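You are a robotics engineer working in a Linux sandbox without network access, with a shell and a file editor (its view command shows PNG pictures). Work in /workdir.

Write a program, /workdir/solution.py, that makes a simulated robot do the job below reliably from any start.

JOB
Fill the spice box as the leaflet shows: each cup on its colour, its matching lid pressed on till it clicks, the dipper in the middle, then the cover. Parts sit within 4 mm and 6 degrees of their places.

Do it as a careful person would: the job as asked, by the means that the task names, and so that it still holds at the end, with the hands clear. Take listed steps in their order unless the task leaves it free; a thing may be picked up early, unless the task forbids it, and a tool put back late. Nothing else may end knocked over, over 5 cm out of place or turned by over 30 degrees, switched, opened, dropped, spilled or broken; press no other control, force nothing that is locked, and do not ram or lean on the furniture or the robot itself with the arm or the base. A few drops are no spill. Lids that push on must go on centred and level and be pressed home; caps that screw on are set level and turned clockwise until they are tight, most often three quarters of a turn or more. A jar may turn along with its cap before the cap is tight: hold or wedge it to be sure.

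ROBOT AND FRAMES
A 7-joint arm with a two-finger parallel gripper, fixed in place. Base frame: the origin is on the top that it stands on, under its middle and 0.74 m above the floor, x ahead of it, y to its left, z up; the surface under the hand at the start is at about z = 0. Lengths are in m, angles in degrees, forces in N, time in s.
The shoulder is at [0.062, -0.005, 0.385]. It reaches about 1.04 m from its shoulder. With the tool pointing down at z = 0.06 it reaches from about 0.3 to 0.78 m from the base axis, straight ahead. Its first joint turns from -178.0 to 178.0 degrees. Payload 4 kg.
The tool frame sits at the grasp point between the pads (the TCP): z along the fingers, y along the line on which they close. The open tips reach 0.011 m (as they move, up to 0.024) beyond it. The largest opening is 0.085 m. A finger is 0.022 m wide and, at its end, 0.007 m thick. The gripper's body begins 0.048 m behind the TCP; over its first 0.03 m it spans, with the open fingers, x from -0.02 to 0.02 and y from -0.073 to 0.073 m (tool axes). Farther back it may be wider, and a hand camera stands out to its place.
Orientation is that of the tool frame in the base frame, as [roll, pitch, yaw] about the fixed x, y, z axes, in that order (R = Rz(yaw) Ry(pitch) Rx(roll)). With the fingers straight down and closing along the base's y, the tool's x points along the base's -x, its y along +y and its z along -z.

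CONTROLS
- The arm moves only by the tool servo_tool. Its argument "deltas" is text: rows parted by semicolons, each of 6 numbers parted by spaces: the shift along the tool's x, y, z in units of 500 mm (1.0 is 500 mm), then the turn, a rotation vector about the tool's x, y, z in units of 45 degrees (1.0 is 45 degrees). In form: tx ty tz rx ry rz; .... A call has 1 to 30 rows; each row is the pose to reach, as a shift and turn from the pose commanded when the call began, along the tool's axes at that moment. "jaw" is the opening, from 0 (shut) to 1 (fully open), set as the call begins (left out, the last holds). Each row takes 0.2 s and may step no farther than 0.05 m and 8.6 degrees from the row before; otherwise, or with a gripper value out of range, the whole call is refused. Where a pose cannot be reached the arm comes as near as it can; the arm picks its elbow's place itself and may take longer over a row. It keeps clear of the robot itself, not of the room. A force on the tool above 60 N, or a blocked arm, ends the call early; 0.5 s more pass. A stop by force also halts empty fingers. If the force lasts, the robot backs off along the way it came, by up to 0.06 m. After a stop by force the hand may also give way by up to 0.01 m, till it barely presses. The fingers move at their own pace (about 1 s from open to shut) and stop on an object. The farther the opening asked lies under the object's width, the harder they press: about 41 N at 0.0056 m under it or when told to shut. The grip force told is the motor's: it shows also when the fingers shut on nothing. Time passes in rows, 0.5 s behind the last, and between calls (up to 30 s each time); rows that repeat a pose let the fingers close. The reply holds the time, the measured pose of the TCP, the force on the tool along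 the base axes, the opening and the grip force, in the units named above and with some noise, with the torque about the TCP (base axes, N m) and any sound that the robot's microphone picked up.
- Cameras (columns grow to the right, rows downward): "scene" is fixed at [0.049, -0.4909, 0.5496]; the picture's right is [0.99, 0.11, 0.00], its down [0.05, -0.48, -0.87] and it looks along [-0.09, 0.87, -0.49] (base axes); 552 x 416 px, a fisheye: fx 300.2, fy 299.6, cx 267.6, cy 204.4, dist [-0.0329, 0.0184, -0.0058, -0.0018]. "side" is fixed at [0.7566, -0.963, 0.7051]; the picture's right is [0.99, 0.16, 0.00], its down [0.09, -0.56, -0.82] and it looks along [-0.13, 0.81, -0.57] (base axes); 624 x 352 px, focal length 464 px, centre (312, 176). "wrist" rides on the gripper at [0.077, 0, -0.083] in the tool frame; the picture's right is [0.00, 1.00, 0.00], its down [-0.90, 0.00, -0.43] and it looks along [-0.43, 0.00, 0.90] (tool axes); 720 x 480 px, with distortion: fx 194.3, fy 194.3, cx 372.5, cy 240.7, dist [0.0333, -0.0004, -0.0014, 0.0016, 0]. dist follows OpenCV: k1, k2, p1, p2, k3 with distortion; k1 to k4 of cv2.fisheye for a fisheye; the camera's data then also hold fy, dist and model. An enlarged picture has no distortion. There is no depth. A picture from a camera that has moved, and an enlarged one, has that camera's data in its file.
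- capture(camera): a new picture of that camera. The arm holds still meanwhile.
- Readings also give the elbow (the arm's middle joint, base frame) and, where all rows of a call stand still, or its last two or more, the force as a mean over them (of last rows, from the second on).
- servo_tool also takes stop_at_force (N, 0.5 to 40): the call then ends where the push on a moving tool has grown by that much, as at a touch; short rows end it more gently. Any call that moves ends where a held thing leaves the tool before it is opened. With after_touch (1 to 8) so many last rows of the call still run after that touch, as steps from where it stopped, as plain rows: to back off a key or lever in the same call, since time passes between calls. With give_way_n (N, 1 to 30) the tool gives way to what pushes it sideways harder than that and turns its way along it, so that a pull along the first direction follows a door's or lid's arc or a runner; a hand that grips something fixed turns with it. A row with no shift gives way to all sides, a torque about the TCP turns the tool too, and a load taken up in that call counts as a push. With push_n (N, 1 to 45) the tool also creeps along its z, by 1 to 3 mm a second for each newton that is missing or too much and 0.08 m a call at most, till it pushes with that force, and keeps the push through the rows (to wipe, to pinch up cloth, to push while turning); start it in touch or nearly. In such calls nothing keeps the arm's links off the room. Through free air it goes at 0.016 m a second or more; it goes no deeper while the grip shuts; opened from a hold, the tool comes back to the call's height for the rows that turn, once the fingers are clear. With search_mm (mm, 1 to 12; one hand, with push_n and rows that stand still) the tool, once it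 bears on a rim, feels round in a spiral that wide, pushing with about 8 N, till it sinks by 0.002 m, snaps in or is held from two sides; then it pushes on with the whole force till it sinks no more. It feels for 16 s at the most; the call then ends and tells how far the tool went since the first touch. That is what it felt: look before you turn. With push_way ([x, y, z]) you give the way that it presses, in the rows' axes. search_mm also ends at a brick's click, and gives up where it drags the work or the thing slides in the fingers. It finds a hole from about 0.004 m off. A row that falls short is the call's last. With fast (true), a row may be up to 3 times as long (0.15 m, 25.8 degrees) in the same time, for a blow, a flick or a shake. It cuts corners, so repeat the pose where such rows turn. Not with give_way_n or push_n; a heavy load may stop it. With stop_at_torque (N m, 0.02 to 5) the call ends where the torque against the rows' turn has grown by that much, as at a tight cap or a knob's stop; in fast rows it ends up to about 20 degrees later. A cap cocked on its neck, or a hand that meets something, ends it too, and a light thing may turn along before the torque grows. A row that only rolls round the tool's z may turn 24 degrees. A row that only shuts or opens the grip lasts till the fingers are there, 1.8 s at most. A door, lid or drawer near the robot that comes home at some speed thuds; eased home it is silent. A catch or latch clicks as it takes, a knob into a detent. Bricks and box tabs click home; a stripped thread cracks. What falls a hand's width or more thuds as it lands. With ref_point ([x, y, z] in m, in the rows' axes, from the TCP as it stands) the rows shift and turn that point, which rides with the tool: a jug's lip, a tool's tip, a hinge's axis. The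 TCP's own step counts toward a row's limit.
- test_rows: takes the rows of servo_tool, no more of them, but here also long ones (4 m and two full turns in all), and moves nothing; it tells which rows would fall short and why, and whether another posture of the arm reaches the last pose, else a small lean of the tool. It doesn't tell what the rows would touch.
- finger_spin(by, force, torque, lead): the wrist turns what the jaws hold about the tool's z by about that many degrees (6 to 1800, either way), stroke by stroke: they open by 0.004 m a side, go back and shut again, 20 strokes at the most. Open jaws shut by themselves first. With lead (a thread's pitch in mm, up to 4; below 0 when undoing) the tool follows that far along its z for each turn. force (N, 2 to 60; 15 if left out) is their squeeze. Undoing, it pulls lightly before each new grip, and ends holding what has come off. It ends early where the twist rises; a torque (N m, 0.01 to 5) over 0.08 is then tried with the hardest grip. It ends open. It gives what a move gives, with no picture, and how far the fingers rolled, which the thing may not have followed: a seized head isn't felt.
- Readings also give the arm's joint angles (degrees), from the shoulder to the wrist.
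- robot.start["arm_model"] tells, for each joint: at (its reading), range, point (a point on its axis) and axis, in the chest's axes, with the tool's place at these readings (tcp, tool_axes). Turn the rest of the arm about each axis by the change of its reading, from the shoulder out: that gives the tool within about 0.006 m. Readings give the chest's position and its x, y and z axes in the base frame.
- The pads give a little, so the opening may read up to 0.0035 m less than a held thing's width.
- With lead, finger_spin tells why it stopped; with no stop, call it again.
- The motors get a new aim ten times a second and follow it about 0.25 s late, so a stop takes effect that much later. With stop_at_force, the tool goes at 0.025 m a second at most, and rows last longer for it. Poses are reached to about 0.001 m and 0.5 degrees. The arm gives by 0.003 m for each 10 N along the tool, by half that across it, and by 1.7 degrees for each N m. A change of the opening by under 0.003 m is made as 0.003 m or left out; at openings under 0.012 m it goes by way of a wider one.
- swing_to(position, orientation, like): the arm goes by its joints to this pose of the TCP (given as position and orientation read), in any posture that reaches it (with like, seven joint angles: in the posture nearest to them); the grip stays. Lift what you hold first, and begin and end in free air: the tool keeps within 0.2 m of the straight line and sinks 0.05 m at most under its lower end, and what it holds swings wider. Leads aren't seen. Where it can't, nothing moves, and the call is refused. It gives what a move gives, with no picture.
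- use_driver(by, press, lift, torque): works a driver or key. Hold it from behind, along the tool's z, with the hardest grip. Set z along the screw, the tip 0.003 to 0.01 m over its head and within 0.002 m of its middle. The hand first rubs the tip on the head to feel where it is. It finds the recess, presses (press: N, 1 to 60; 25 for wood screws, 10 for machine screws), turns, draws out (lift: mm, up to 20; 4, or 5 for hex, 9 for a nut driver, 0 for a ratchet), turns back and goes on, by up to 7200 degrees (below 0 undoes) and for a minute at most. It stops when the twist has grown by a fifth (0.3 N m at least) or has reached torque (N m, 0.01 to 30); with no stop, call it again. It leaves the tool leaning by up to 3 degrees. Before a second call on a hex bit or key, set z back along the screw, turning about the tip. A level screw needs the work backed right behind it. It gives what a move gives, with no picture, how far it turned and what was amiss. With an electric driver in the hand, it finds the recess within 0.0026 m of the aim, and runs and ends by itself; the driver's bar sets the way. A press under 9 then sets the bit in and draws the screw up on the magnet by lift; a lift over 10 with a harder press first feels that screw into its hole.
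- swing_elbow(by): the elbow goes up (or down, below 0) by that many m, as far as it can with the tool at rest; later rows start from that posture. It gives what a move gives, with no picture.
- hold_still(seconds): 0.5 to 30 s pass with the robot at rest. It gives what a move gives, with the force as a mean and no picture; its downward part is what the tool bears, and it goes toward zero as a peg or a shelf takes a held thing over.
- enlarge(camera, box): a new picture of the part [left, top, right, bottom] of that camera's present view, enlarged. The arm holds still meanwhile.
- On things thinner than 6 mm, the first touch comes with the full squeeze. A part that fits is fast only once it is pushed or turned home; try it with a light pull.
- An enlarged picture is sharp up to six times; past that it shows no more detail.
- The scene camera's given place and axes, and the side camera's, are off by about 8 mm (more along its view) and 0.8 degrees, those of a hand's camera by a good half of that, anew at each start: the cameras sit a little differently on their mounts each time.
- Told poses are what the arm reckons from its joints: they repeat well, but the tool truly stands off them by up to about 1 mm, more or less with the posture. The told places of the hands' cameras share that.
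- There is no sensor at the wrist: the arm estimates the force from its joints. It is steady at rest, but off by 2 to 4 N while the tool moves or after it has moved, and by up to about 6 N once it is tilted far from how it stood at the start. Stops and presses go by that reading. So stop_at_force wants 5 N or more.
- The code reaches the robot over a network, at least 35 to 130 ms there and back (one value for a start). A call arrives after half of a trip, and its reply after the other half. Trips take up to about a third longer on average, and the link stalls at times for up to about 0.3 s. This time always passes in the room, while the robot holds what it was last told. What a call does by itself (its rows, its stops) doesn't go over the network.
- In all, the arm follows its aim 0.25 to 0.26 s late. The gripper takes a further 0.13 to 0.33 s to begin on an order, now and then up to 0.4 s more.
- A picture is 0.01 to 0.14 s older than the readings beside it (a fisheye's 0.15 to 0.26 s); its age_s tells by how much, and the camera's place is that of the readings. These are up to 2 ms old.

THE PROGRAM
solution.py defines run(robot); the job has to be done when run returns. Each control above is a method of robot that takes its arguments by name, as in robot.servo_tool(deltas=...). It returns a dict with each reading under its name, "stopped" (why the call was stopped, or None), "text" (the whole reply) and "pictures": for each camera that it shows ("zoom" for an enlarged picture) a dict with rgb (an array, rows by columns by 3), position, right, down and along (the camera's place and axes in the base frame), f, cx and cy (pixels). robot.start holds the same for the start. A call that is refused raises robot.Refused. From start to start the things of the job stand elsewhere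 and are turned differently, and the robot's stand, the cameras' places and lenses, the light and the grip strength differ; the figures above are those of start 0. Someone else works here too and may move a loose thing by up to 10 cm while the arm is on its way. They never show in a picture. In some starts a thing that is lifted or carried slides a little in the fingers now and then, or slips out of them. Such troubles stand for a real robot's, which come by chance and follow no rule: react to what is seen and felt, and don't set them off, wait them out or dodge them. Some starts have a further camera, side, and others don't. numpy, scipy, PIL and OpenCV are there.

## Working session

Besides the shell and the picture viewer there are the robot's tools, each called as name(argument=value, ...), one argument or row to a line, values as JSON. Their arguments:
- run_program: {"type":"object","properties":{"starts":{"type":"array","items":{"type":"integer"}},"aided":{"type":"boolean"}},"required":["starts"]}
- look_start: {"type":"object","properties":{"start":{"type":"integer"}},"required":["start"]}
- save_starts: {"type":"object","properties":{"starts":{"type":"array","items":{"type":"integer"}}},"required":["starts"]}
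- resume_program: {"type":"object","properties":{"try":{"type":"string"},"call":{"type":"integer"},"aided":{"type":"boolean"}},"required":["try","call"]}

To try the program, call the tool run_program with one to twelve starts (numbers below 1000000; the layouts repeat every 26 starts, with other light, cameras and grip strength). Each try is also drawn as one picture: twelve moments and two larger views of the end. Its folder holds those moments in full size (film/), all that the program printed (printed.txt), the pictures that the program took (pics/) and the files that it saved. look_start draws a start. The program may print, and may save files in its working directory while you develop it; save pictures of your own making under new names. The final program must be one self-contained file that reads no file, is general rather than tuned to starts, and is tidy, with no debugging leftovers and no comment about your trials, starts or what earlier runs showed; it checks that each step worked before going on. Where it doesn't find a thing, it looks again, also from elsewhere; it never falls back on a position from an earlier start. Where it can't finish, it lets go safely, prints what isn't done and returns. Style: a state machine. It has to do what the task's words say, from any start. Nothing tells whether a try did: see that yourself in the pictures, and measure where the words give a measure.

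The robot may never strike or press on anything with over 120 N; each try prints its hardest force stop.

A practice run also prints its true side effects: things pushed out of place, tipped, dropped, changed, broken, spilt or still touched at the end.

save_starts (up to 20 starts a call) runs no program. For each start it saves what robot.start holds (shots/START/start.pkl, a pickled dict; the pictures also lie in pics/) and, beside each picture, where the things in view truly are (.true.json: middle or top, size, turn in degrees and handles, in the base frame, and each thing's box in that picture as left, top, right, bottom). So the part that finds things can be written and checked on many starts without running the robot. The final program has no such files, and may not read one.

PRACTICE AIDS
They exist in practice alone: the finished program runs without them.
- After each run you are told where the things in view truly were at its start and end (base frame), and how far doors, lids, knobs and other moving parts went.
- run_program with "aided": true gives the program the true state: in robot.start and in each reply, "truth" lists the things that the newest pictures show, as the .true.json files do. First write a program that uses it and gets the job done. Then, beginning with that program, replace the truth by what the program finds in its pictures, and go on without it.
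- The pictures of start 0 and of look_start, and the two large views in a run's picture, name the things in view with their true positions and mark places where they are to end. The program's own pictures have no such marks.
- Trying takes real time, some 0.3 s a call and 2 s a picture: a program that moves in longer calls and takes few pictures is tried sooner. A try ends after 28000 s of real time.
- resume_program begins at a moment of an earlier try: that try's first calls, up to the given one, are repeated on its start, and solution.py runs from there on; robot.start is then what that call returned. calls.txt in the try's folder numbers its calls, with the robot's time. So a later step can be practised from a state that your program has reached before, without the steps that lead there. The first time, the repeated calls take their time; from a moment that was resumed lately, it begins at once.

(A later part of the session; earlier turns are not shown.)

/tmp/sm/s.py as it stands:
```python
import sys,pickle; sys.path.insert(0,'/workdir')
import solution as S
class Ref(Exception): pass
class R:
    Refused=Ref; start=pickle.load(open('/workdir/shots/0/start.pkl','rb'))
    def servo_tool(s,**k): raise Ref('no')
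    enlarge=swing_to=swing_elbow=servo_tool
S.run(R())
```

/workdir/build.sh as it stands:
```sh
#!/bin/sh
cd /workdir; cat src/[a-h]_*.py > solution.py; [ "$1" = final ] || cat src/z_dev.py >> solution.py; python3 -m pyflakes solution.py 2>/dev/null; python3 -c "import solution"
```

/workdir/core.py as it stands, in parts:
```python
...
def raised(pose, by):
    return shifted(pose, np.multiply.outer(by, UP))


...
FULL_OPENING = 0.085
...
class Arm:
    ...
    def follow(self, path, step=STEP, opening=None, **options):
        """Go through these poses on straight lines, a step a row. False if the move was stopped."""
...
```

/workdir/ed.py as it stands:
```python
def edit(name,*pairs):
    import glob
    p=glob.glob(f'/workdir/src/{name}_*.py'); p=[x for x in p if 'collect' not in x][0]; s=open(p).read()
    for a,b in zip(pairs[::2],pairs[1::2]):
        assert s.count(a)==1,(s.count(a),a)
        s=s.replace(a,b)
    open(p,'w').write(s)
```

```bash
cd /workdir; cat src/e_room.py src/g_plan.py
```

```text
# ---------------------------------------------------------------------------------------------
# The room, and moving in it
# ---------------------------------------------------------------------------------------------

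ROBOT_PLATE = (np.array([0.018, 0.04, 0.0]), np.array([0.11, 0.18, 0.1]))   # its middle and half sizes
WALL_BEHIND_BOARD = 0.35          # from the board's middle line
UPRIGHT = 8.0                     # a thing that seems to lean less stands flat
FAR = 0.05                        # gaps are not measured beyond this


@dataclass(eq=False)
class Thing:
    name: str
    shape: Shape
    colour: int = None
    pose: np.ndarray = None       # None while it isn't known where it is
    lost_at: np.ndarray = None    # the point about which it went missing
    placed: bool = False
    clicked: bool = False
    tries: int = 0

    @property
    def middle(self):
        return self.shape.middle(self.pose)

    @property
    def top(self):
        return carry(self.pose, self.shape.skin)[:, 2].max()

    def lose(self):
        self.lost_at, self.pose = self.middle, None


def beyond(*gaps):
    """The signed distance from a body, given the signed distances from its sides."""
    gaps = np.stack(gaps, axis=-1)
    return norm(np.maximum(gaps, 0.0)) + np.minimum(gaps.max(-1), 0.0)


def block_gap(points, middle, half):
    return beyond(*np.moveaxis(np.abs(points - middle) - half, -1, 0))


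def cylinder_gap(points, radius, foot, top, shift):
    return beyond(np.hypot(points[..., 0] - shift, points[..., 1]) - radius,
                  np.abs(points[..., 2] - (foot + top) / 2) - (top - foot) / 2)


class Room:
    """What is known to stand where. The board's and the leaflet's y point away from the robot."""

    def __init__(self):
        self.board, self.leaflet = Thing('board', BOARD), Thing('leaflet', LEAFLET)
        self.box, self.cover = Thing('box', BOX), Thing('cover', COVER)
        self.cups = [Thing(f'{name} cup', CUP, colour) for colour, name in enumerate(COLOUR_NAMES)]
        self.lids = [Thing(f'{name} lid', LID, colour) for colour, name in enumerate(COLOUR_NAMES)]
        self.dipper = Thing('dipper', DIPPER)
        self.parts = self.cups + self.lids + [self.dipper, self.cover]

    def known(self, but=None):
        return [thing for thing in [self.box] + self.parts if thing.pose is not None and thing is not but]

    def place_of(self, thing):
        """Where the leaflet wants the thing."""
        if thing.shape is LID:
            return raised(self.cups[thing.colour].pose, LID_ON_CUP)
        aside = SEAT_CIRCLE * heading(SEAT_BEARINGS[thing.colour]) if thing.shape is CUP else 0.0
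        return self.box.pose @ frame(aside + BOX_FLOOR * UP)

    def in_place(self, thing):
        miss = inverse(self.place_of(thing)) @ thing.pose
        if thing.shape is LID:
            return thing.clicked and norm(origin(miss)) < 0.006
        return norm(origin(miss)) < 0.003 and (tilt(miss) if thing.shape.round else norm(turn_of(miss))) < 4.5

    def on_board(self, x, y):
        return origin(self.board.pose @ frame([x, y, 0.02]))

    def is_over_box(self, thing):
        return norm((thing.middle - self.box.middle)[:2]) < BOX.radius + thing.shape.solids[0][0] - 0.005

    def stands_flat(self, thing):
        return tilt(thing.pose) < UPRIGHT and any(abs(thing.pose[2, 3] - level) < 0.004
                                                  for level in self.levels_at(thing.middle, thing.shape))

    def move_box(self, pose):
        """Note the box's new pose; what is in it has gone along."""
        change = pose @ inverse(self.box.pose)
        for thing in [self.box] + [part for part in self.parts if part.placed]:
            thing.pose = change @ thing.pose

    def levels_at(self, point, shape):
        """The heights that a thing of this shape may stand on about this point."""
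        if norm((point - origin(self.box.pose))[:2]) < BOX.radius:
            return [BOARD_TOP + BOX_FLOOR + LID_ON_CUP * (shape is LID)]
        outside = np.max(np.abs(carry(inverse(self.board.pose), point[None])[0, :2]) - BOARD_HALF)
        return [level for level, likely in ((0.0, outside > 0.0), (BOARD_TOP, outside < 0.015)) if likely]

    def carrying_height(self, thing):
        """How high the thing's foot has to be to pass over the parts."""
        tops = [other.top for other in self.known(but=thing) if other is not self.cover]
        return max(tops) + (0.04 if thing is self.cover else 0.018)

    def fixed_gap(self, points):
        """How far points are from the robot's own base, the leaflet and the wall."""
        gaps = [block_gap(points, *ROBOT_PLATE), cylinder_gap(points, 0.06, 0.0, 0.46, SHOULDER[0])]
        if self.board.pose is not None:
            gaps.append(WALL_BEHIND_BOARD - carry(inverse(self.board.pose), points)[:, 1])
        if self.leaflet.pose is not None:
            x, y, z = carry(inverse(self.leaflet.pose @ LEAFLET_FACE), points).T
            top = (LEAFLET_FACE @ [0.0, LEAFLET_HALF[1], 0.0, 1.0])[2]
            gaps.append(beyond(np.abs(x) - LEAFLET_HALF[0], z, points[:, 2] - top) - 0.006)
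        return np.minimum.reduce(gaps)

    def gap(self, points, but=None):
        """How far points are from everything known, up to FAR."""
        flat = points.reshape(-1, 3)
        gap = np.minimum(np.minimum(self.fixed_gap(flat), flat[:, 2]), FAR)
        low = np.flatnonzero(flat[:, 2] < 0.12 + FAR)
        if self.board.pose is not None:
            local = carry(inverse(self.board.pose), flat[low])
            gap[low] = np.minimum(gap[low], block_gap(local, 0.0, [*BOARD_HALF, BOARD_TOP]))
        for thing in self.known(but):
            near = low[norm(flat[low] - thing.middle) < thing.shape.radius + FAR]
            local = carry(inverse(thing.pose), flat[near])
            for solid in thing.shape.solids:
                gap[near] = np.minimum(gap[near], cylinder_gap(local, *solid))
        return gap.reshape(points.shape[:-1])

    def clearance(self, tools, points, but=None):
        """For each pose of the tool, the least gap of these points that ride with it."""
        return self.gap(carry(tools, points), but).min(-1)


def strain(tools):
    """A cost for poses that the arm holds with little to spare; endless where it can't."""
    slack, twist, lean = arm_slack(tools), np.abs(twist_of(tools)), angle_between(axis(tools), -UP)
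    cost = (twist / 110.0) ** 2 + (lean / 22.0) ** 2 + 2 * np.exp(-slack / 0.012)
    return np.where((slack < 0) | (twist > MAX_TWIST) | (lean > MAX_LEAN), np.inf, cost)


def crowding(gap, least):
    """A cost for coming this close to something; endless under the least gap."""
    return np.where(gap < least, np.inf, 3 * np.exp(-np.maximum(gap - least, 0.0) / 0.007))


def travel(start, tools):
    """A cost for the way from one pose to others."""
    return norm(origin(tools) - origin(start)) + np.abs(twist_of(tools) - twist_of(start)) / 250.0


def sweep(start, twist, goal, lift):
    """Poses that lead round the robot's base from start to goal, higher by lift on the way."""
    def coordinates(tool, twist):
        out = origin(tool) - SHOULDER
        twist += wrap(bearing(wrist_of(tool)) - bearing(out))
        return np.array([bearing(out), norm(out[:2]), tool[2, 3], twist, *yaw_and_lean(tool)[1]])

    a, b = coordinates(start, twist), coordinates(goal, twist_of(goal))
    change = b - a
    count = int(max((norm(origin(goal) - origin(start)) + 2 * lift) / 0.025, abs(change[0] + change[3]) / 7.0,
                    norm(change[4:]) / 7.0)) + 1
    part = np.arange(1, count + 1) / count
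    way = a + np.outer(part, change)
    way[:, 2] += lift * np.minimum(1.0, 4 * np.minimum(part, 1 - part))
    places = heading(way[:, 0]) * way[:, 1:2] + np.outer(way[:, 2], UP) + SHOULDER * [1, 1, 0]
    path = shifted(spin(way[:, 0] + way[:, 3]) @ turn(way[:, 4:]) @ FINGERS_DOWN, places)
    wrist = wrist_of(path)
    span = np.clip(norm(wrist), *WRIST_SPAN)
    reach = np.sqrt(np.maximum(span ** 2 - wrist[:, 2] ** 2, 0.2 ** 2)) - norm(wrist[:, :2])
    return shifted(path, heading(bearing(wrist)) * reach[:, None])


def route(room, start, twist, goal, points, but=None):
    """The lowest sweep, or else the shortest detour, that keeps these points clear; failing that the clearest."""
    def paths():
        for lift in (0.0, 0.03, 0.06, 0.1, 0.15):
            yield sweep(start, twist, goal, lift)
        direct = np.concatenate([[start], sweep(start, twist, goal, 0.0)])
        stations = direct[np.linspace(0, len(direct) - 1, 5).astype(int), None]
        stations = shifted(stations, grid(around(0.15, 0.075), around(0.15, 0.075), [0.0, 0.08, 0.2])).reshape(-1, 4, 4)
        cost = travel(start, stations) + travel(goal, stations) + strain(stations) / 50
        cost += crowding(room.clearance(stations, points, but), 0.02)
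        for station in stations[np.argsort(cost)[:min(120, np.isfinite(cost).sum())]]:
            yield np.concatenate([sweep(start, twist, station, 0.0), sweep(station, twist_of(station), goal, 0.0)])

    enough = min(0.02, *room.clearance(np.array([start, goal]), points, but)) - 0.002
    clearest, widest = None, min(enough, 0.004)
    for path in paths():
        gap = room.clearance(path, points, but).min()
        if gap >= enough:
            return path
        if gap > widest:
            clearest, widest = path, gap
    if clearest is None:
        raise Trouble('there is no clear way')
    return clearest


def viewpoint(room, eye, start, point, distance, seen_from=(), along=None):
    """A pose from which the camera looks down on the point (or along this way), unlike those it was seen from."""
    twist, lean = grid(around(150, 15), np.arange(-20, 56, 6)).T
    tools = hand_pose(np.zeros(3), bearing(point - SHOULDER) + twist, lean)
    sight = tools[:, :3, :3] @ unit(axis(eye.mount) + UP)
    tools = shifted(tools, point - distance * sight - tools[:, :3, :3] @ origin(eye.mount))
    cost = strain(tools) + travel(start, tools)
    cost += (angle_between(sight, -UP) / 25.0 if along is None else angle_between(sight, along) / 7.0) ** 2
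    for other in seen_from:
        cost += 4 * np.exp(-(angle_between(sight, point - origin(other @ eye.mount)) / 15.0) ** 2)
        cost += 3 * np.exp(-(norm(turn_of(inverse(other) @ tools)) / 60.0) ** 2)
    cost += crowding(room.clearance(tools, hand_points(FULL_OPENING)), 0.025)
    line_of_sight = point - sight[:, None] * np.linspace(0.08, distance, 8)[:, None]
    cost += crowding(room.gap(line_of_sight).min(-1), -0.02)
    if np.isinf(cost.min()):
        raise Trouble('there is no place to look from')
    return tools[np.argmin(cost)]


# ---------------------------------------------------------------------------------------------
# Grasps
# ---------------------------------------------------------------------------------------------

STAND_OFF = 0.07                  # the hand comes to a thing, and leaves it, along this much of its z
WIDE, LOOSE = 0.018, 0.011        # the jaws open by this much more than a thing's width to take it, to leave it


@dataclass(eq=False)
class Grasp:
    tool: np.ndarray              # the tool's pose in the thing's frame
    width: float
    cost: float


def grasps(spot, width, yaws, leans, lowest=None, cost=0.0):
    """Grasps that have this spot between the pads, and no corner of a finger under the lowest height."""
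    found = []
    for yaw, lean in grid(yaws, leans):
        sine, cosine = np.sin(np.radians(abs(lean))), np.cos(np.radians(lean))
        depth = 0.005 if lowest is None else (spot[2] - lowest - 0.011 * sine) / cosine
        found.append(Grasp(hand_pose(spot, yaw, lean) @ frame((depth - fingertip(width)) * UP), width, cost))
    return found


ALL_ROUND = np.arange(0, 360, 15)
GRASPS = {
    CUP: grasps([0.0, 0.0, 0.03], 0.05, ALL_ROUND, around(54, 6), lowest=0.017)
    + grasps([0.0, 0.0, 0.021], 0.05, ALL_ROUND, 180 + around(120, 6), cost=1.0),
    LID: grasps([0.0, 0.0, 0.021], 0.016, ALL_ROUND, around(42, 6), lowest=0.0122)
    + grasps([0.0, 0.0, 0.005], 0.055, ALL_ROUND, 180 + around(96, 6), cost=3.0),
    COVER: grasps([0.0, 0.0, 0.092], 0.026, ALL_ROUND, around(36, 6), lowest=0.078),
    DIPPER: grasps([HANDLE_OFFSET, 0.0, 0.053], 0.002, (90, 270), around(36, 6), lowest=0.042)
    + grasps([HANDLE_OFFSET, 0.0, 0.053], 0.008, (0, 180), around(36, 6), lowest=0.042, cost=3.0)
    + grasps([0.0, 0.0, 0.016], 0.028, ALL_ROUND, around(180, 6), cost=1.0),
}


def backed(tools, by=STAND_OFF):
    return tools @ frame(-by * UP)


def handling_cost(room, thing, tools, opening, lifted):
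    """What it costs to have the hand at these poses, to come and go along its z, and to lift from there."""
    cost = np.maximum.reduce([strain(tools), strain(backed(tools)), strain(raised(tools, lifted))])
    within = np.flatnonzero(np.isfinite(cost))
    near, points = tools[within], hand_points(opening)
    both = np.vstack([points, hand_points(opening - LOOSE)])
    fingers, body = both[both[:, 2] > -0.065], points[points[:, 2] <= -0.065]
    tight = np.minimum(room.clearance(near, fingers, thing), room.clearance(near, body, thing) / 7)
    above = np.minimum(*(room.clearance(poses, points, thing) for poses in (raised(near, 0.008), backed(near, 0.04))))
    cost[within] += crowding(above, 0.003) + crowding(5 * tight, 0.006)
    return cost


def landing(room, thing, grasp, goals, start):
    """The easiest of the goals for the thing in this grasp, and its cost."""
    tools = goals @ grasp.tool
    lifted = max(room.carrying_height(thing) - goals[0, 2, 3], 0.02)
    cost = handling_cost(room, thing, tools, grasp.width + LOOSE, lifted) + travel(start, tools)
    return goals[np.argmin(cost)], cost.min()


def choose_grasp(room, thing, goals, start, shunned):
    """The best grasp that takes the thing from where it is to one of the goals; None if there is none."""
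    level = spin(bearing(thing.pose[2, :3]) if tilt(thing.pose) > UPRIGHT else 0.0)     # puts the pads side by side
    options = [Grasp(level @ grasp.tool, grasp.width, grasp.cost) if grasp.width > 0.01 else grasp
               for grasp in GRASPS[thing.shape]]
    picks = thing.pose @ np.array([grasp.tool for grasp in options])
    widths, costs = np.array([(grasp.width, grasp.cost) for grasp in options]).T
    lifted = room.carrying_height(thing) - thing.pose[2, 3]
    for width in np.unique(widths):
        costs[widths == width] += handling_cost(room, thing, picks[widths == width], width + WIDE, lifted)
    costs += travel(start, picks)
    for tool in shunned:
        costs += 4 * np.exp(-(norm(turn_of(inverse(tool) @ picks)) / 25.0) ** 2)
    best, least = None, np.inf
    for index in np.argsort(costs):
        if costs[index] >= least:
            break
        total = costs[index] + landing(room, thing, options[index], goals, picks[index])[1]
        if total < least:
            best, least = options[index], total
    return best


def free_spots(room, thing, reaches):
    """Places on the board with room all round, about this far from the shoulder."""
    half = BOARD_HALF - np.clip(thing.shape.solids[0][0] + 0.01, 0.05, 0.1)
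    places = carry(room.board.pose, grid(around(half[0], 0.02), around(half[1], 0.01), [BOARD_TOP]))
    gap = np.min([norm((places - origin(other.pose))[:, :2]) - other.shape.solids[0][0]
                  for other in room.known(but=thing)], axis=0)
    gap = np.minimum(gap, room.fixed_gap(places + 0.1 * UP)) - thing.shape.solids[0][0]
    cost = np.abs(norm((places - SHOULDER)[:, :2]) - np.array(reaches)[:, None]) / 0.05 + 8 * np.exp(-gap / 0.05)
    return places[np.argmin(cost, axis=1)]


def destinations(room, thing):
    """Sets of goals for the thing, the best first: its place, and then stopovers for a new grasp."""
    def stopovers(pose, reaches, turns):
        places = free_spots(room, thing, reaches)
        return shifted(spin(np.add.outer(bearing(places - SHOULDER), turns)) @ pose, places[:, None]).reshape(-1, 4, 4)

    def leaning(lean):              # with its foot along x, and resting on the level
        pose = pitch(tilt(thing.pose) - lean) @ spin(-bearing(-axis(thing.pose))) @ shifted(thing.pose, -thing.middle)
        return raised(pose, -carry(pose, thing.shape.skin)[:, 2].min())

    rolls = spin(ALL_ROUND if thing.shape.round else np.zeros(1))
    yield room.place_of(thing) @ rolls
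    if thing.shape is DIPPER:       # standing so, its handle can be taken from either side
        yield stopovers(frame(), [0.45], np.append(around(30, 15), 180 + around(30, 15)))
    yield stopovers(frame(), [0.34, 0.42, 0.5], ALL_ROUND)
    if tilt(thing.pose) > 35:       # a lid settles flat by itself from a lean; all else lies best with its foot outward
        ways = [(48, 0.5, ALL_ROUND[::2]), (90, 0.56, around(30, 15)), (90, 0.5, ALL_ROUND[::2])]
        for lean, reach, turns in ways if thing.shape is LID else ways[1:]:
            yield (stopovers(leaning(lean), [reach], turns)[:, None] @ rolls).reshape(-1, 4, 4)


def plan_grasp(room, thing, start, shunned):
    """The grasp for the first of the thing's destinations that has one; None if none has."""
    found = (choose_grasp(room, thing, goals, start, shunned) for goals in destinations(room, thing))
    return next((grasp for grasp in found if grasp is not None), None)


def plan_landing(room, thing, grasp, start, aside=False):
    """The goal for the thing in this grasp, and whether that is only a stopover."""
    for rank, goals in enumerate(destinations(room, thing)):
        goal, cost = landing(room, thing, grasp, goals, start)
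        if np.isfinite(cost) and (rank or not aside):
            return goal, rank > 0
    raise Trouble('there is no way to set it down')
```

```bash
cd /workdir; kill -- -$(cat /tmp/bash_jobs.1000/9d20c3f6d830/pid); head -c 600 /tmp/sm/log.txt; rm -f /tmp/sm/log.txt; python3 - <<'E'
from ed import edit
edit('h', """        self.arm.follow([raised(self.arm.aim, 0.08)], opening=FULL_OPENING)
""", """        with suppress(self.robot.Refused):
            self.arm.follow([raised(self.arm.aim, 0.08)], opening=FULL_OPENING)
""")
E
./build.sh; cd /tmp/sm && timeout 100 python3 s.py | tail -5; tail -5 log.txt; df -h /tmp /workdir
```

```text
#0 0s t=0 SURVEY [box]
      find_box None
   !! Ref('no')
PRINT box: no
#0 0s t=0 RECOVER [box]
#0 0s t=0 SURVEY [box]
      find_box None
   !! Ref('no')
PRINT box: no
#0 0s t=0 RECOVER [box]
#0 0s t=0 SURVEY [box]
      find_box None
   !! Ref('no')
PRINT box: no
#0 0s t=0 RECOVER [box]
#0 0s t=0 SURVEY [box]
      find_box None
   !! Ref('no')
PRINT box: no
#0 0s t=0 RECOVER [box]
#0 0s t=0 SURVEY [box]
      find_box None
   !! Ref('no')
PRINT box: no
#0 0s t=0 RECOVER [box]
#0 0s t=0 SURVEY [box]
      find_box None
   !! Ref('no')
PRINT box: no
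#0 0s t=0 RECOVER [box]
#0 0s t=0 SURVEY [Not done: yellow cup, red cup, white cup, green cup, black cup, yellow lid, red lid, white lid, green lid, black lid, dipper, cover.
real 0s calls 0 pics 0 elbow 1.00 mem 101
   !! Ref('no')
PRINT box: no
#0 0s t=0 GIVE_UP [box]
#0 0s t=0 FINISH [box]
PRINT Not done: yellow cup, red cup, white cup, green cup, black cup, yellow lid, red lid, white lid, green lid, black lid, dipper, cover.
Filesystem      Size  Used Avail Use% Mounted on
/dev/vda        252G  3.2G   78G   4% /
/dev/vda        252G  3.2G   78G   4% /
```

run_program(
  starts=[1,4,11,14,16,17,20,22,24,2,9,10],
  aided=true,
)

```text
start 1: the program ran to its end; ended at 1105 s after 334 calls; force stops 0; side effects: none; picture: runs/018_start1/film.png
truly, at the start (base frame, m): spice box middle [0.296, -0.054, 0.024], turned -46.0 degrees; chilli cup middle [0.803, 0.187, 0.021], turned 43.0 degrees; turmeric cup middle [0.463, 0.036, 0.033], turned 45.0 degrees; pepper cup middle [0.53, -0.052, 0.033], turned 125.0 degrees; cardamom cup middle [0.753, 0.129, 0.033], turned -163.0 degrees; salt cup middle [0.59, 0.033, 0.033], turned 45.0 degrees; brass dipper middle [0.637, 0.317, 0.03], turned 57.0 degrees; spice box cover middle [0.163, -0.264, 0.062], turned 45.0 degrees; red knobbed lid middle [0.432, 0.187, 0.025], turned -138.0 degrees; yellow knobbed lid middle [0.614, 0.131, 0.025], turned -46.0 degrees; black knobbed lid middle [0.51, 0.276, 0.025], turned 31.0 degrees; green knobbed lid middle [0.498, 0.124, 0.025], turned 74.0 degrees; white knobbed lid middle [0.384, 0.086, 0.025], turned 149.0 degrees
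truly, at the end (base frame, m): spice box middle [0.296, -0.054, 0.024], turned -46.0 degrees; chilli cup middle [0.543, 0.148, 0.037], turned -13.0 degrees; turmeric cup middle [0.351, -0.083, 0.045], turned 29.0 degrees; pepper cup middle [0.285, -0.114, 0.045], turned -177.0 degrees; cardamom cup middle [0.543, -0.041, 0.037], turned -155.0 degrees; salt cup middle [0.269, 0.001, 0.045], turned 46.0 degrees; brass dipper middle [0.637, 0.317, 0.03], turned 57.0 degrees; spice box cover middle [0.163, -0.264, 0.062], turned 45.0 degrees; red knobbed lid middle [0.432, 0.187, 0.025], turned -138.0 degrees; yellow knobbed lid middle [0.624, 0.156, 0.025], turned -42.0 degrees; black knobbed lid middle [0.51, 0.276, 0.025], turned 31.0 degrees; green knobbed lid middle [0.494, 0.123, 0.025], turned 74.0 degrees; white knobbed lid middle [0.384, 0.086, 0.025], turned 150.0 degrees; pale work board middle [0.375, -0.052, 0.006], turned -135.0 degrees; spice box leaflet middle [0.588, -0.221, 0.133], turned -138.0 degrees
truly, parts that move: light switch rocker turns from -7 (shut) to 7 (open) degrees: 7 at the start, 7 to 7 on the way, 7 at the end; door lever turns from 0 (shut) to 40 (open) degrees: -0 at the start, -0 to -0 on the way, -0 at the end
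Not done: red cup, yellow lid, red lid, white lid, green lid, black lid, dipper, cover.
real 4044s calls 334 pics 124 elbow 0.47 mem 339

start 4: the program ran to its end; ended at 2431 s after 606 calls; force stops 0; side effects: none; picture: runs/018_start4/film.png
truly, at the start (base frame, m): spice box middle [0.406, -0.022, 0.024], turned -135.0 degrees; chilli cup middle [0.804, 0.216, 0.033], turned -63.0 degrees; turmeric cup middle [0.304, 0.107, 0.027], turned -129.0 degrees; pepper cup middle [0.612, 0.033, 0.033], turned -177.0 degrees; cardamom cup middle [0.813, 0.332, 0.021], turned 171.0 degrees; salt cup middle [0.649, 0.115, 0.033], turned 41.0 degrees; brass dipper middle [0.714, 0.333, 0.042], turned 99.0 degrees; spice box cover middle [0.227, -0.204, 0.062], turned 45.0 degrees; red knobbed lid middle [0.52, 0.226, 0.025], turned 45.0 degrees; yellow knobbed lid middle [0.647, 0.223, 0.025], turned 45.0 degrees; black knobbed lid middle [0.615, 0.376, 0.025], turned -23.0 degrees; green knobbed lid middle [0.586, 0.161, 0.025], turned 45.0 degrees; white knobbed lid middle [0.48, 0.142, 0.025], turned -100.0 degrees; spice box leaflet middle [0.633, -0.175, 0.133], turned -135.0 degrees; pale work board middle [0.437, 0.01, 0.006], turned -135.0 degrees
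truly, at the end (base frame, m): spice box middle [0.406, -0.022, 0.024], turned -135.0 degrees; chilli cup middle [0.569, -0.077, 0.032], turned 23.0 degrees; turmeric cup middle [0.489, 0.095, 0.037], turned -59.0 degrees; pepper cup middle [0.412, -0.029, 0.057], turned 164.0 degrees; cardamom cup middle [0.395, 0.04, 0.045], turned 179.0 degrees; salt cup middle [0.599, 0.044, 0.033], turned 16.0 degrees; brass dipper middle [0.714, 0.333, 0.042], turned 99.0 degrees; spice box cover middle [0.227, -0.204, 0.062], turned 45.0 degrees; red knobbed lid middle [0.52, 0.226, 0.025], turned 45.0 degrees; yellow knobbed lid middle [0.647, 0.223, 0.025], turned 45.0 degrees; black knobbed lid middle [0.615, 0.376, 0.025], turned -23.0 degrees; green knobbed lid middle [0.588, 0.16, 0.025], turned 45.0 degrees; white knobbed lid middle [0.476, 0.147, 0.025], turned -100.0 degrees; pale work board middle [0.437, 0.01, 0.006], turned -135.0 degrees; spice box leaflet middle [0.634, -0.176, 0.133], turned -135.0 degrees; orange t-shirt middle [0.338, -0.482, 0.036], its own corners (two of the hem, then the upper outer ends) [[0.398, -0.535, 0.005], [0.341, -0.489, 0.005], [0.373, -0.377, 0.005], [0.323, -0.575, 0.005]], the middle of its top edge [0.295, -0.406, 0.009], 20% lying open
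truly, parts that move: light switch rocker turns from -7 (shut) to 7 (open) degrees: 7 at the start, 7 to 7 on the way, 7 at the end
Not done: yellow cup, red cup, white cup, black cup, yellow lid, red lid, white lid, green lid, black lid, dipper, cover.
real 8101s calls 606 pics 228 elbow 0.44 mem 336

start 11: the program ran to its end; ended at 1033 s after 334 calls; force stops 0; side effects: none; picture: runs/018_start11/film.png
truly, at the start (base frame, m): spice box middle [0.378, -0.049, 0.024], turned -135.0 degrees; chilli cup middle [0.804, 0.143, 0.021], turned -78.0 degrees; turmeric cup middle [0.499, 0.052, 0.033], turned 114.0 degrees; pepper cup middle [0.564, 0.006, 0.033], turned 45.0 degrees; cardamom cup middle [0.772, 0.228, 0.033], turned 160.0 degrees; salt cup middle [0.625, 0.068, 0.033], turned 45.0 degrees; brass dipper middle [0.692, 0.22, 0.042], turned 34.0 degrees; spice box cover middle [0.198, -0.229, 0.062], turned 45.0 degrees; red knobbed lid middle [0.503, 0.206, 0.025], turned -143.0 degrees; yellow knobbed lid middle [0.656, 0.333, 0.025], turned -65.0 degrees; black knobbed lid middle [0.421, 0.25, 0.013], turned -135.0 degrees; green knobbed lid middle [0.56, 0.133, 0.025], turned 45.0 degrees; white knobbed lid middle [0.433, 0.136, 0.025], turned 45.0 degrees; spice box leaflet middle [0.589, -0.208, 0.133], turned -137.0 degrees; pale work board middle [0.41, -0.017, 0.006], turned -135.0 degrees
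truly, at the end (base frame, m): spice box middle [0.382, -0.051, 0.024], turned -137.0 degrees; chilli cup middle [0.55, -0.099, 0.031], turned -103.0 degrees; turmeric cup middle [0.352, -0.106, 0.045], turned 86.0 degrees; pepper cup middle [0.322, -0.039, 0.045], turned -69.0 degrees; cardamom cup middle [0.374, 0.012, 0.045], turned 144.0 degrees; salt cup middle [0.497, 0.0, 0.042], turned 40.0 degrees; brass dipper middle [0.692, 0.22, 0.042], turned 34.0 degrees; spice box cover middle [0.198, -0.229, 0.062], turned 45.0 degrees; red knobbed lid middle [0.503, 0.206, 0.025], turned -143.0 degrees; yellow knobbed lid middle [0.656, 0.333, 0.025], turned -65.0 degrees; black knobbed lid middle [0.421, 0.25, 0.013], turned -135.0 degrees; green knobbed lid middle [0.56, 0.133, 0.025], turned 45.0 degrees; white knobbed lid middle [0.433, 0.136, 0.025], turned 45.0 degrees; spice box leaflet middle [0.59, -0.209, 0.133], turned -137.0 degrees; pale work board middle [0.41, -0.017, 0.006], turned -135.0 degrees
truly, parts that move: light switch rocker turns from -7 (shut) to 7 (open) degrees: 7 at the start, 7 to 7 on the way, 7 at the end
Not done: red cup, white cup, yellow lid, red lid, white lid, green lid, black lid, dipper, cover.
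real 3885s calls 334 pics 127 elbow 0.46 mem 336

start 14: the program ran to its end; ended at 1633 s after 438 calls; force stops 0; side effects: none; picture: runs/018_start14/film.png
truly, at the start (base frame, m): spice box middle [0.286, 0.196, 0.024], turned -91.0 degrees; chilli cup middle [0.49, 0.603, 0.021], turned -85.0 degrees; turmeric cup middle [0.289, 0.366, 0.033], turned 89.0 degrees; pepper cup middle [0.381, 0.364, 0.033], turned 89.0 degrees; cardamom cup middle [0.458, 0.515, 0.021], turned -25.0 degrees; salt cup middle [0.383, 0.451, 0.033], turned 89.0 degrees; brass dipper middle [0.327, 0.685, 0.03], turned 106.0 degrees; spice box cover middle [0.281, -0.059, 0.062], turned 89.0 degrees; red knobbed lid middle [0.199, 0.455, 0.025], turned 89.0 degrees; yellow knobbed lid middle [0.209, 0.666, 0.025], turned -45.0 degrees; black knobbed lid middle [0.12, 0.469, 0.013], turned -7.0 degrees; green knobbed lid middle [0.275, 0.445, 0.025], turned -92.0 degrees; white knobbed lid middle [0.143, 0.361, 0.023], turned 35.0 degrees; pale work board middle [0.287, 0.241, 0.006], turned -91.0 degrees; spice box leaflet middle [0.572, 0.199, 0.133], turned -93.0 degrees
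truly, at the end (base frame, m): spice box middle [0.286, 0.196, 0.024], turned -91.0 degrees; chilli cup middle [0.348, 0.195, 0.045], turned -105.0 degrees; turmeric cup middle [0.303, 0.137, 0.045], turned 60.0 degrees; pepper cup middle [0.258, 0.194, 0.06], turned 135.0 degrees; cardamom cup middle [0.485, 0.507, 0.021], turned -102.0 degrees; salt cup middle [0.306, 0.255, 0.045], turned 82.0 degrees; brass dipper middle [0.327, 0.685, 0.03], turned 106.0 degrees; spice box cover middle [0.281, -0.059, 0.062], turned 89.0 degrees; red knobbed lid middle [0.199, 0.455, 0.025], turned 89.0 degrees; yellow knobbed lid middle [0.209, 0.666, 0.025], turned -45.0 degrees; black knobbed lid middle [0.12, 0.469, 0.013], turned -7.0 degrees; green knobbed lid middle [0.275, 0.445, 0.025], turned -92.0 degrees; white knobbed lid middle [0.143, 0.361, 0.023], turned 35.0 degrees; pale work board middle [0.287, 0.241, 0.006], turned -91.0 degrees; spice box leaflet middle [0.572, 0.199, 0.133], turned -93.0 degrees
truly, parts that move: light switch rocker turns from -7 (shut) to 7 (open) degrees: 7 at the start, 7 to 7 on the way, 7 at the end
Not done: green cup, black cup, yellow lid, red lid, white lid, green lid, black lid, dipper, cover.
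real 5614s calls 438 pics 164 elbow 0.46 mem 337

start 16: the program ran to its end; ended at 1562 s after 443 calls; force stops 0; side effects: none; picture: runs/018_start16/film.png
truly, at the start (base frame, m): spice box middle [0.349, -0.067, 0.024], turned 57.0 degrees; chilli cup middle [0.826, 0.148, 0.021], turned 102.0 degrees; turmeric cup middle [0.527, 0.068, 0.033], turned -51.0 degrees; pepper cup middle [0.564, 0.006, 0.033], turned 45.0 degrees; cardamom cup middle [0.802, 0.243, 0.021], turned 112.0 degrees; salt cup middle [0.625, 0.068, 0.033], turned 45.0 degrees; brass dipper middle [0.711, 0.329, 0.03], turned -11.0 degrees; spice box cover middle [0.175, -0.293, 0.062], turned 128.0 degrees; red knobbed lid middle [0.495, 0.198, 0.025], turned 45.0 degrees; yellow knobbed lid middle [0.622, 0.194, 0.025], turned 45.0 degrees; black knobbed lid middle [0.638, 0.3, 0.025], turned -141.0 degrees; green knobbed lid middle [0.56, 0.133, 0.025], turned 45.0 degrees; white knobbed lid middle [0.433, 0.136, 0.025], turned 45.0 degrees; spice box leaflet middle [0.643, -0.17, 0.133], turned -135.0 degrees; pale work board middle [0.41, -0.017, 0.006], turned -135.0 degrees; light switch rocker middle [0.887, -0.081, 0.553], turned to 7.0 degrees (shut -7.0, open 7.0)
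truly, at the end (base frame, m): spice box middle [0.349, -0.067, 0.024], turned 57.0 degrees; chilli cup middle [0.511, -0.09, 0.037], turned -120.0 degrees; turmeric cup middle [0.466, 0.069, 0.037], turned -40.0 degrees; pepper cup middle [0.41, -0.064, 0.045], turned 48.0 degrees; cardamom cup middle [0.371, -0.125, 0.045], turned -47.0 degrees; salt cup middle [0.535, 0.094, 0.037], turned 66.0 degrees; brass dipper middle [0.711, 0.329, 0.03], turned -11.0 degrees; spice box cover middle [0.175, -0.293, 0.062], turned 128.0 degrees; red knobbed lid middle [0.495, 0.198, 0.025], turned 45.0 degrees; yellow knobbed lid middle [0.622, 0.194, 0.025], turned 45.0 degrees; black knobbed lid middle [0.638, 0.3, 0.025], turned -141.0 degrees; green knobbed lid middle [0.56, 0.133, 0.025], turned 45.0 degrees; white knobbed lid middle [0.433, 0.136, 0.025], turned 45.0 degrees; pale work board middle [0.41, -0.017, 0.006], turned -135.0 degrees; spice box leaflet middle [0.644, -0.17, 0.133], turned -135.0 degrees
truly, parts that move: light switch rocker turns from -7 (shut) to 7 (open) degrees: 7 at the start, 7 to 7 on the way, 7 at the end; door lever turns from 0 (shut) to 40 (open) degrees: -0 at the start, -0 to -0 on the way, -0 at the end
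Not done: yellow cup, red cup, white cup, yellow lid, red lid, white lid, green lid, black lid, dipper, cover.
real 5394s calls 443 pics 175 elbow 0.44 mem 328

start 17: the program ran to its end; ended at 1159 s after 352 calls; force stops 0; side effects: none; picture: runs/018_start17/film.png
truly, at the start (base frame, m): spice box middle [0.366, -0.045, 0.024], turned 134.0 degrees; chilli cup middle [0.8, 0.243, 0.021], turned -133.0 degrees; turmeric cup middle [0.505, 0.048, 0.033], turned 27.0 degrees; pepper cup middle [0.564, 0.006, 0.033], turned 45.0 degrees; cardamom cup middle [0.793, 0.129, 0.021], turned 104.0 degrees; salt cup middle [0.643, 0.078, 0.033], turned 82.0 degrees; brass dipper middle [0.694, 0.24, 0.042], turned 75.0 degrees; spice box cover middle [0.198, -0.229, 0.062], turned 45.0 degrees; red knobbed lid middle [0.495, 0.198, 0.025], turned 45.0 degrees; yellow knobbed lid middle [0.622, 0.194, 0.025], turned 45.0 degrees; black knobbed lid middle [0.602, 0.34, 0.025], turned -142.0 degrees; green knobbed lid middle [0.56, 0.133, 0.025], turned 45.0 degrees; white knobbed lid middle [0.39, 0.174, 0.022], turned 105.0 degrees
truly, at the end (base frame, m): spice box middle [0.366, -0.045, 0.024], turned 134.0 degrees; chilli cup middle [0.322, -0.088, 0.045], turned -137.0 degrees; turmeric cup middle [0.488, 0.054, 0.037], turned -53.0 degrees; pepper cup middle [0.378, 0.016, 0.045], turned 58.0 degrees; cardamom cup middle [0.522, -0.038, 0.037], turned 93.0 degrees; salt cup middle [0.393, -0.101, 0.045], turned 53.0 degrees; brass dipper middle [0.694, 0.24, 0.042], turned 75.0 degrees; spice box cover middle [0.198, -0.229, 0.062], turned 45.0 degrees; red knobbed lid middle [0.495, 0.198, 0.025], turned 45.0 degrees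; yellow knobbed lid middle [0.622, 0.194, 0.025], turned 45.0 degrees; black knobbed lid middle [0.602, 0.34, 0.025], turned -142.0 degrees; green knobbed lid middle [0.56, 0.133, 0.025], turned 45.0 degrees; white knobbed lid middle [0.39, 0.174, 0.022], turned 105.0 degrees; pale work board middle [0.41, -0.017, 0.006], turned -135.0 degrees; spice box leaflet middle [0.598, -0.208, 0.133], turned -133.0 degrees
truly, parts that move: light switch rocker turns from -7 (shut) to 7 (open) degrees: 7 at the start, 7 to 7 on the way, 7 at the end
Not done: yellow cup, green cup, yellow lid, red lid, white lid, green lid, black lid, dipper, cover.
real 4296s calls 352 pics 128 elbow 0.47 mem 327

start 20: the program ran to its end; ended at 1637 s after 474 calls; force stops 0; side effects: none; picture: runs/018_start20/film.png
truly, at the start (base frame, m): spice box middle [0.327, -0.035, 0.024], turned 117.0 degrees; chilli cup middle [0.819, 0.228, 0.021], turned 17.0 degrees; turmeric cup middle [0.499, 0.071, 0.033], turned 45.0 degrees; pepper cup middle [0.564, 0.006, 0.033], turned 45.0 degrees; cardamom cup middle [0.709, 0.162, 0.033], turned -59.0 degrees; salt cup middle [0.618, 0.076, 0.033], turned -71.0 degrees; brass dipper middle [0.691, 0.332, 0.03], turned 172.0 degrees; spice box cover middle [0.146, -0.295, 0.062], turned 96.0 degrees; red knobbed lid middle [0.495, 0.198, 0.025], turned 45.0 degrees; yellow knobbed lid middle [0.622, 0.194, 0.025], turned 45.0 degrees; black knobbed lid middle [0.526, 0.333, 0.019], turned 20.0 degrees; green knobbed lid middle [0.56, 0.133, 0.025], turned 45.0 degrees; white knobbed lid middle [0.416, 0.139, 0.025], turned 120.0 degrees
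truly, at the end (base frame, m): spice box middle [0.327, -0.035, 0.024], turned 117.0 degrees; chilli cup middle [0.521, -0.12, 0.03], turned -106.0 degrees; turmeric cup middle [0.467, 0.015, 0.033], turned 119.0 degrees; pepper cup middle [0.407, 0.09, 0.037], turned 55.0 degrees; cardamom cup middle [0.461, -0.035, 0.033], turned -65.0 degrees; salt cup middle [0.337, -0.097, 0.045], turned -96.0 degrees; brass dipper middle [0.691, 0.332, 0.03], turned 172.0 degrees; spice box cover middle [0.146, -0.295, 0.062], turned 96.0 degrees; red knobbed lid middle [0.495, 0.198, 0.025], turned 45.0 degrees; yellow knobbed lid middle [0.622, 0.194, 0.025], turned 45.0 degrees; black knobbed lid middle [0.526, 0.333, 0.019], turned 20.0 degrees; green knobbed lid middle [0.56, 0.133, 0.025], turned 45.0 degrees; white knobbed lid middle [0.417, 0.14, 0.025], turned 120.0 degrees; pale work board middle [0.41, -0.017, 0.006], turned -135.0 degrees; spice box leaflet middle [0.626, -0.175, 0.133], turned -138.0 degrees
truly, parts that move: door lever turns from 0 (shut) to 40 (open) degrees: -0 at the start, -0 to -0 on the way, -0 at the end
Not done: green cup, black cup, yellow lid, red lid, white lid, green lid, black lid, dipper, cover.
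real 5652s calls 474 pics 163 elbow 0.47 mem 325

start 22: the program ran to its end; ended at 1455 s after 420 calls; force stops 0; side effects: none; picture: runs/018_start22/film.png
truly, at the start (base frame, m): spice box middle [0.396, 0.001, 0.024], turned 30.0 degrees; chilli cup middle [0.735, 0.182, 0.033], turned -24.0 degrees; turmeric cup middle [0.534, 0.107, 0.033], turned 45.0 degrees; pepper cup middle [0.622, 0.03, 0.033], turned 43.0 degrees; cardamom cup middle [0.805, 0.148, 0.027], turned 48.0 degrees; salt cup middle [0.66, 0.103, 0.033], turned 45.0 degrees; brass dipper middle [0.785, 0.321, 0.03], turned 119.0 degrees; spice box cover middle [0.233, -0.194, 0.062], turned 45.0 degrees; red knobbed lid middle [0.552, 0.289, 0.025], turned -55.0 degrees; yellow knobbed lid middle [0.673, 0.248, 0.025], turned 126.0 degrees; black knobbed lid middle [0.653, 0.377, 0.025], turned -132.0 degrees; green knobbed lid middle [0.595, 0.168, 0.025], turned 45.0 degrees; white knobbed lid middle [0.447, 0.226, 0.023], turned 144.0 degrees; pale work board middle [0.445, 0.018, 0.006], turned -135.0 degrees; spice box leaflet middle [0.633, -0.174, 0.133], turned -137.0 degrees
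truly, at the end (base frame, m): spice box middle [0.396, 0.001, 0.024], turned 30.0 degrees; chilli cup middle [0.367, 0.055, 0.045], turned -29.0 degrees; turmeric cup middle [0.439, 0.048, 0.045], turned 50.0 degrees; pepper cup middle [0.549, 0.07, 0.037], turned 8.0 degrees; cardamom cup middle [0.39, -0.06, 0.045], turned 14.0 degrees; salt cup middle [0.562, -0.081, 0.033], turned -82.0 degrees; brass dipper middle [0.785, 0.321, 0.03], turned 119.0 degrees; spice box cover middle [0.233, -0.194, 0.062], turned 45.0 degrees; red knobbed lid middle [0.552, 0.289, 0.025], turned -55.0 degrees; yellow knobbed lid middle [0.673, 0.248, 0.025], turned 126.0 degrees; black knobbed lid middle [0.653, 0.377, 0.025], turned -132.0 degrees; green knobbed lid middle [0.595, 0.168, 0.025], turned 45.0 degrees; white knobbed lid middle [0.447, 0.226, 0.023], turned 144.0 degrees; pale work board middle [0.445, 0.018, 0.006], turned -135.0 degrees; spice box leaflet middle [0.633, -0.174, 0.133], turned -137.0 degrees
truly, parts that move: light switch rocker turns from -7 (shut) to 7 (open) degrees: 7 at the start, 7 to 7 on the way, 7 at the end
Not done: white cup, black cup, yellow lid, red lid, white lid, green lid, black lid, dipper, cover.
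real 5160s calls 420 pics 150 elbow 0.47 mem 334

start 24: the program ran to its end; ended at 844 s after 280 calls; force stops 0; side effects: none; picture: runs/018_start24/film.png
truly, at the start (base frame, m): spice box middle [0.319, -0.067, 0.024], turned 149.0 degrees; chilli cup middle [0.736, 0.084, 0.028], turned 134.0 degrees; turmeric cup middle [0.463, 0.036, 0.033], turned 45.0 degrees; pepper cup middle [0.528, -0.029, 0.033], turned 45.0 degrees; cardamom cup middle [0.767, 0.196, 0.027], turned 52.0 degrees; salt cup middle [0.605, 0.027, 0.033], turned -40.0 degrees; brass dipper middle [0.709, 0.27, 0.03], turned -95.0 degrees; spice box cover middle [0.163, -0.264, 0.062], turned 45.0 degrees; red knobbed lid middle [0.448, 0.161, 0.025], turned -30.0 degrees; yellow knobbed lid middle [0.581, 0.323, 0.025], turned -71.0 degrees; black knobbed lid middle [0.462, 0.284, 0.013], turned -40.0 degrees; green knobbed lid middle [0.537, 0.108, 0.025], turned 103.0 degrees; white knobbed lid middle [0.398, 0.101, 0.025], turned 45.0 degrees; spice box leaflet middle [0.575, -0.229, 0.133], turned -136.0 degrees; pale work board middle [0.375, -0.052, 0.006], turned -135.0 degrees
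truly, at the end (base frame, m): spice box middle [0.319, -0.067, 0.024], turned 149.0 degrees; chilli cup middle [0.287, -0.12, 0.045], turned -156.0 degrees; turmeric cup middle [0.259, -0.053, 0.045], turned 54.0 degrees; pepper cup middle [0.313, -0.004, 0.045], turned 36.0 degrees; cardamom cup middle [0.614, 0.029, 0.033], turned 24.0 degrees; salt cup middle [0.36, -0.114, 0.045], turned -85.0 degrees; brass dipper middle [0.709, 0.27, 0.03], turned -95.0 degrees; spice box cover middle [0.163, -0.264, 0.062], turned 45.0 degrees; red knobbed lid middle [0.448, 0.161, 0.025], turned -30.0 degrees; yellow knobbed lid middle [0.581, 0.323, 0.025], turned -71.0 degrees; black knobbed lid middle [0.462, 0.284, 0.013], turned -40.0 degrees; green knobbed lid middle [0.537, 0.108, 0.025], turned 103.0 degrees; white knobbed lid middle [0.398, 0.101, 0.025], turned 45.0 degrees; pale work board middle [0.375, -0.052, 0.006], turned -135.0 degrees; spice box leaflet middle [0.575, -0.229, 0.133], turned -136.0 degrees
truly, parts that move: light switch rocker turns from -7 (shut) to 7 (open) degrees: 7 at the start, 7 to 7 on the way, 7 at the end
Not done: green cup, yellow lid, red lid, white lid, green lid, black lid, dipper, cover.
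real 3146s calls 280 pics 101 elbow 0.49 mem 340

start 2: the program ran to its end; ended at 1019 s after 349 calls; force stops 0; side effects: none; picture: runs/018_start2/film.png
truly, at the start (base frame, m): spice box middle [0.414, -0.014, 0.024], turned -135.0 degrees; chilli cup middle [0.767, 0.09, 0.021], turned -98.0 degrees; turmeric cup middle [0.381, 0.18, 0.027], turned -112.0 degrees; pepper cup middle [0.603, 0.071, 0.033], turned -136.0 degrees; cardamom cup middle [0.825, 0.234, 0.033], turned -8.0 degrees; salt cup middle [0.66, 0.103, 0.033], turned 45.0 degrees; brass dipper middle [0.809, 0.334, 0.03], turned -84.0 degrees; spice box cover middle [0.233, -0.194, 0.062], turned 45.0 degrees; red knobbed lid middle [0.535, 0.211, 0.025], turned -38.0 degrees; yellow knobbed lid middle [0.694, 0.241, 0.025], turned -38.0 degrees; black knobbed lid middle [0.604, 0.392, 0.021], turned -141.0 degrees; green knobbed lid middle [0.595, 0.168, 0.025], turned 45.0 degrees; white knobbed lid middle [0.479, 0.15, 0.025], turned 136.0 degrees
truly, at the end (base frame, m): spice box middle [0.414, -0.014, 0.024], turned -135.0 degrees; chilli cup middle [0.458, -0.058, 0.045], turned -133.0 degrees; turmeric cup middle [0.386, -0.07, 0.045], turned 154.0 degrees; pepper cup middle [0.353, -0.004, 0.045], turned -154.0 degrees; cardamom cup middle [0.404, 0.048, 0.045], turned -69.0 degrees; salt cup middle [0.469, 0.015, 0.045], turned 78.0 degrees; brass dipper middle [0.809, 0.334, 0.03], turned -84.0 degrees; spice box cover middle [0.233, -0.194, 0.062], turned 45.0 degrees; red knobbed lid middle [0.458, -0.058, 0.072], turned -72.0 degrees; yellow knobbed lid middle [0.386, -0.07, 0.072], turned -68.0 degrees; black knobbed lid middle [0.604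, 0.392, 0.021], turned -141.0 degrees; green knobbed lid middle [0.595, 0.168, 0.025], turned 45.0 degrees; white knobbed lid middle [0.452, 0.03, 0.079], turned 115.0 degrees; pale work board middle [0.445, 0.018, 0.006], turned -135.0 degrees; spice box leaflet middle [0.642, -0.177, 0.133], turned -134.0 degrees
truly, parts that move: light switch rocker turns from -7 (shut) to 7 (open) degrees: 7 at the start, 7 to 7 on the way, 7 at the end
Not done: white cup, white lid, green lid, black lid, dipper, cover.
real 3865s calls 349 pics 124 elbow 0.47 mem 344

start 9: the program ran to its end; ended at 1815 s after 456 calls; force stops 0; side effects: none; picture: runs/018_start9/film.png
truly, at the start (base frame, m): spice box middle [0.277, -0.334, 0.024], turned 88.0 degrees; chilli cup middle [0.784, -0.348, 0.021], turned -88.0 degrees; turmeric cup middle [0.453, -0.302, 0.033], turned 0.0 degrees; pepper cup middle [0.471, -0.391, 0.033], turned 11.0 degrees; cardamom cup middle [0.646, -0.48, 0.021], turned -29.0 degrees; salt cup middle [0.575, -0.386, 0.033], turned 8.0 degrees; brass dipper middle [0.75, -0.202, 0.042], turned 90.0 degrees; spice box cover middle [0.028, -0.302, 0.062], turned 0.0 degrees; red knobbed lid middle [0.498, -0.196, 0.025], turned 121.0 degrees; yellow knobbed lid middle [0.628, -0.273, 0.025], turned -89.0 degrees; black knobbed lid middle [0.637, -0.174, 0.025], turned -93.0 degrees; green knobbed lid middle [0.549, -0.295, 0.025], turned -65.0 degrees; white knobbed lid middle [0.403, -0.149, 0.021], turned 97.0 degrees; pale work board middle [0.328, -0.302, 0.006], turned 180.0 degrees
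truly, at the end (base frame, m): spice box middle [0.277, -0.334, 0.024], turned 89.0 degrees; chilli cup middle [0.215, -0.333, 0.045], turned 178.0 degrees; turmeric cup middle [0.259, -0.274, 0.045], turned 43.0 degrees; pepper cup middle [0.329, -0.3, 0.045], turned 8.0 degrees; cardamom cup middle [0.436, -0.467, 0.027], turned -27.0 degrees; salt cup middle [0.38, -0.463, 0.025], turned -91.0 degrees; brass dipper middle [0.75, -0.202, 0.042], turned 90.0 degrees; spice box cover middle [0.028, -0.302, 0.062], turned 0.0 degrees; red knobbed lid middle [0.498, -0.196, 0.025], turned 121.0 degrees; yellow knobbed lid middle [0.628, -0.273, 0.025], turned -88.0 degrees; black knobbed lid middle [0.637, -0.174, 0.025], turned -92.0 degrees; green knobbed lid middle [0.549, -0.295, 0.025], turned -65.0 degrees; white knobbed lid middle [0.403, -0.149, 0.021], turned 97.0 degrees; spice box leaflet middle [0.327, -0.584, 0.133], turned -180.0 degrees; pale work board middle [0.328, -0.302, 0.006], turned -180.0 degrees; orange t-shirt middle [-0.101, -0.58, 0.036], its own corners (two of the hem, then the upper outer ends) [[-0.097, -0.659, 0.005], [-0.105, -0.587, 0.005], [-0.003, -0.531, 0.005], [-0.178, -0.635, 0.005]], the middle of its top edge [-0.078, -0.496, 0.009], 20% lying open
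Not done: yellow cup, white cup, green cup, yellow lid, red lid, white lid, green lid, black lid, dipper, cover.
real 6220s calls 456 pics 173 elbow 0.44 mem 343

start 10: the program ran to its end; ended at 1223 s after 394 calls; force stops 0; side effects: none; picture: runs/018_start10/film.png
truly, at the start (base frame, m): spice box middle [0.285, 0.191, 0.024], turned -91.0 degrees; chilli cup middle [0.463, 0.622, 0.021], turned 39.0 degrees; turmeric cup middle [0.3, 0.351, 0.033], turned -38.0 degrees; pepper cup middle [0.38, 0.36, 0.033], turned 89.0 degrees; cardamom cup middle [0.347, 0.643, 0.033], turned -77.0 degrees; salt cup middle [0.399, 0.491, 0.033], turned 145.0 degrees; brass dipper middle [0.23, 0.721, 0.015], turned 89.0 degrees; spice box cover middle [0.283, -0.151, 0.062], turned -47.0 degrees; red knobbed lid middle [0.197, 0.449, 0.025], turned 89.0 degrees; yellow knobbed lid middle [0.293, 0.56, 0.025], turned -71.0 degrees; black knobbed lid middle [0.137, 0.567, 0.021], turned 125.0 degrees; green knobbed lid middle [0.319, 0.448, 0.025], turned 80.0 degrees; white knobbed lid middle [0.152, 0.372, 0.025], turned 161.0 degrees
truly, at the end (base frame, m): spice box middle [0.285, 0.191, 0.024], turned -91.0 degrees; chilli cup middle [0.247, 0.435, 0.037], turned -48.0 degrees; turmeric cup middle [0.304, 0.132, 0.045], turned -56.0 degrees; pepper cup middle [0.235, 0.154, 0.045], turned -48.0 degrees; cardamom cup middle [0.236, 0.228, 0.045], turned 62.0 degrees; salt cup middle [0.355, 0.538, 0.033], turned 145.0 degrees; brass dipper middle [0.23, 0.721, 0.015], turned 89.0 degrees; spice box cover middle [0.283, -0.151, 0.062], turned -47.0 degrees; red knobbed lid middle [0.195, 0.451, 0.025], turned 89.0 degrees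; yellow knobbed lid middle [0.293, 0.56, 0.025], turned -71.0 degrees; black knobbed lid middle [0.137, 0.567, 0.021], turned 125.0 degrees; green knobbed lid middle [0.319, 0.448, 0.025], turned 80.0 degrees; white knobbed lid middle [0.152, 0.372, 0.025], turned 161.0 degrees; pale work board middle [0.286, 0.236, 0.006], turned -91.0 degrees; spice box leaflet middle [0.571, 0.249, 0.133], turned -87.0 degrees
Not done: red cup, white cup, yellow lid, red lid, white lid, green lid, black lid, dipper, cover.
real 4602s calls 394 pics 137 elbow 0.46 mem 339
```

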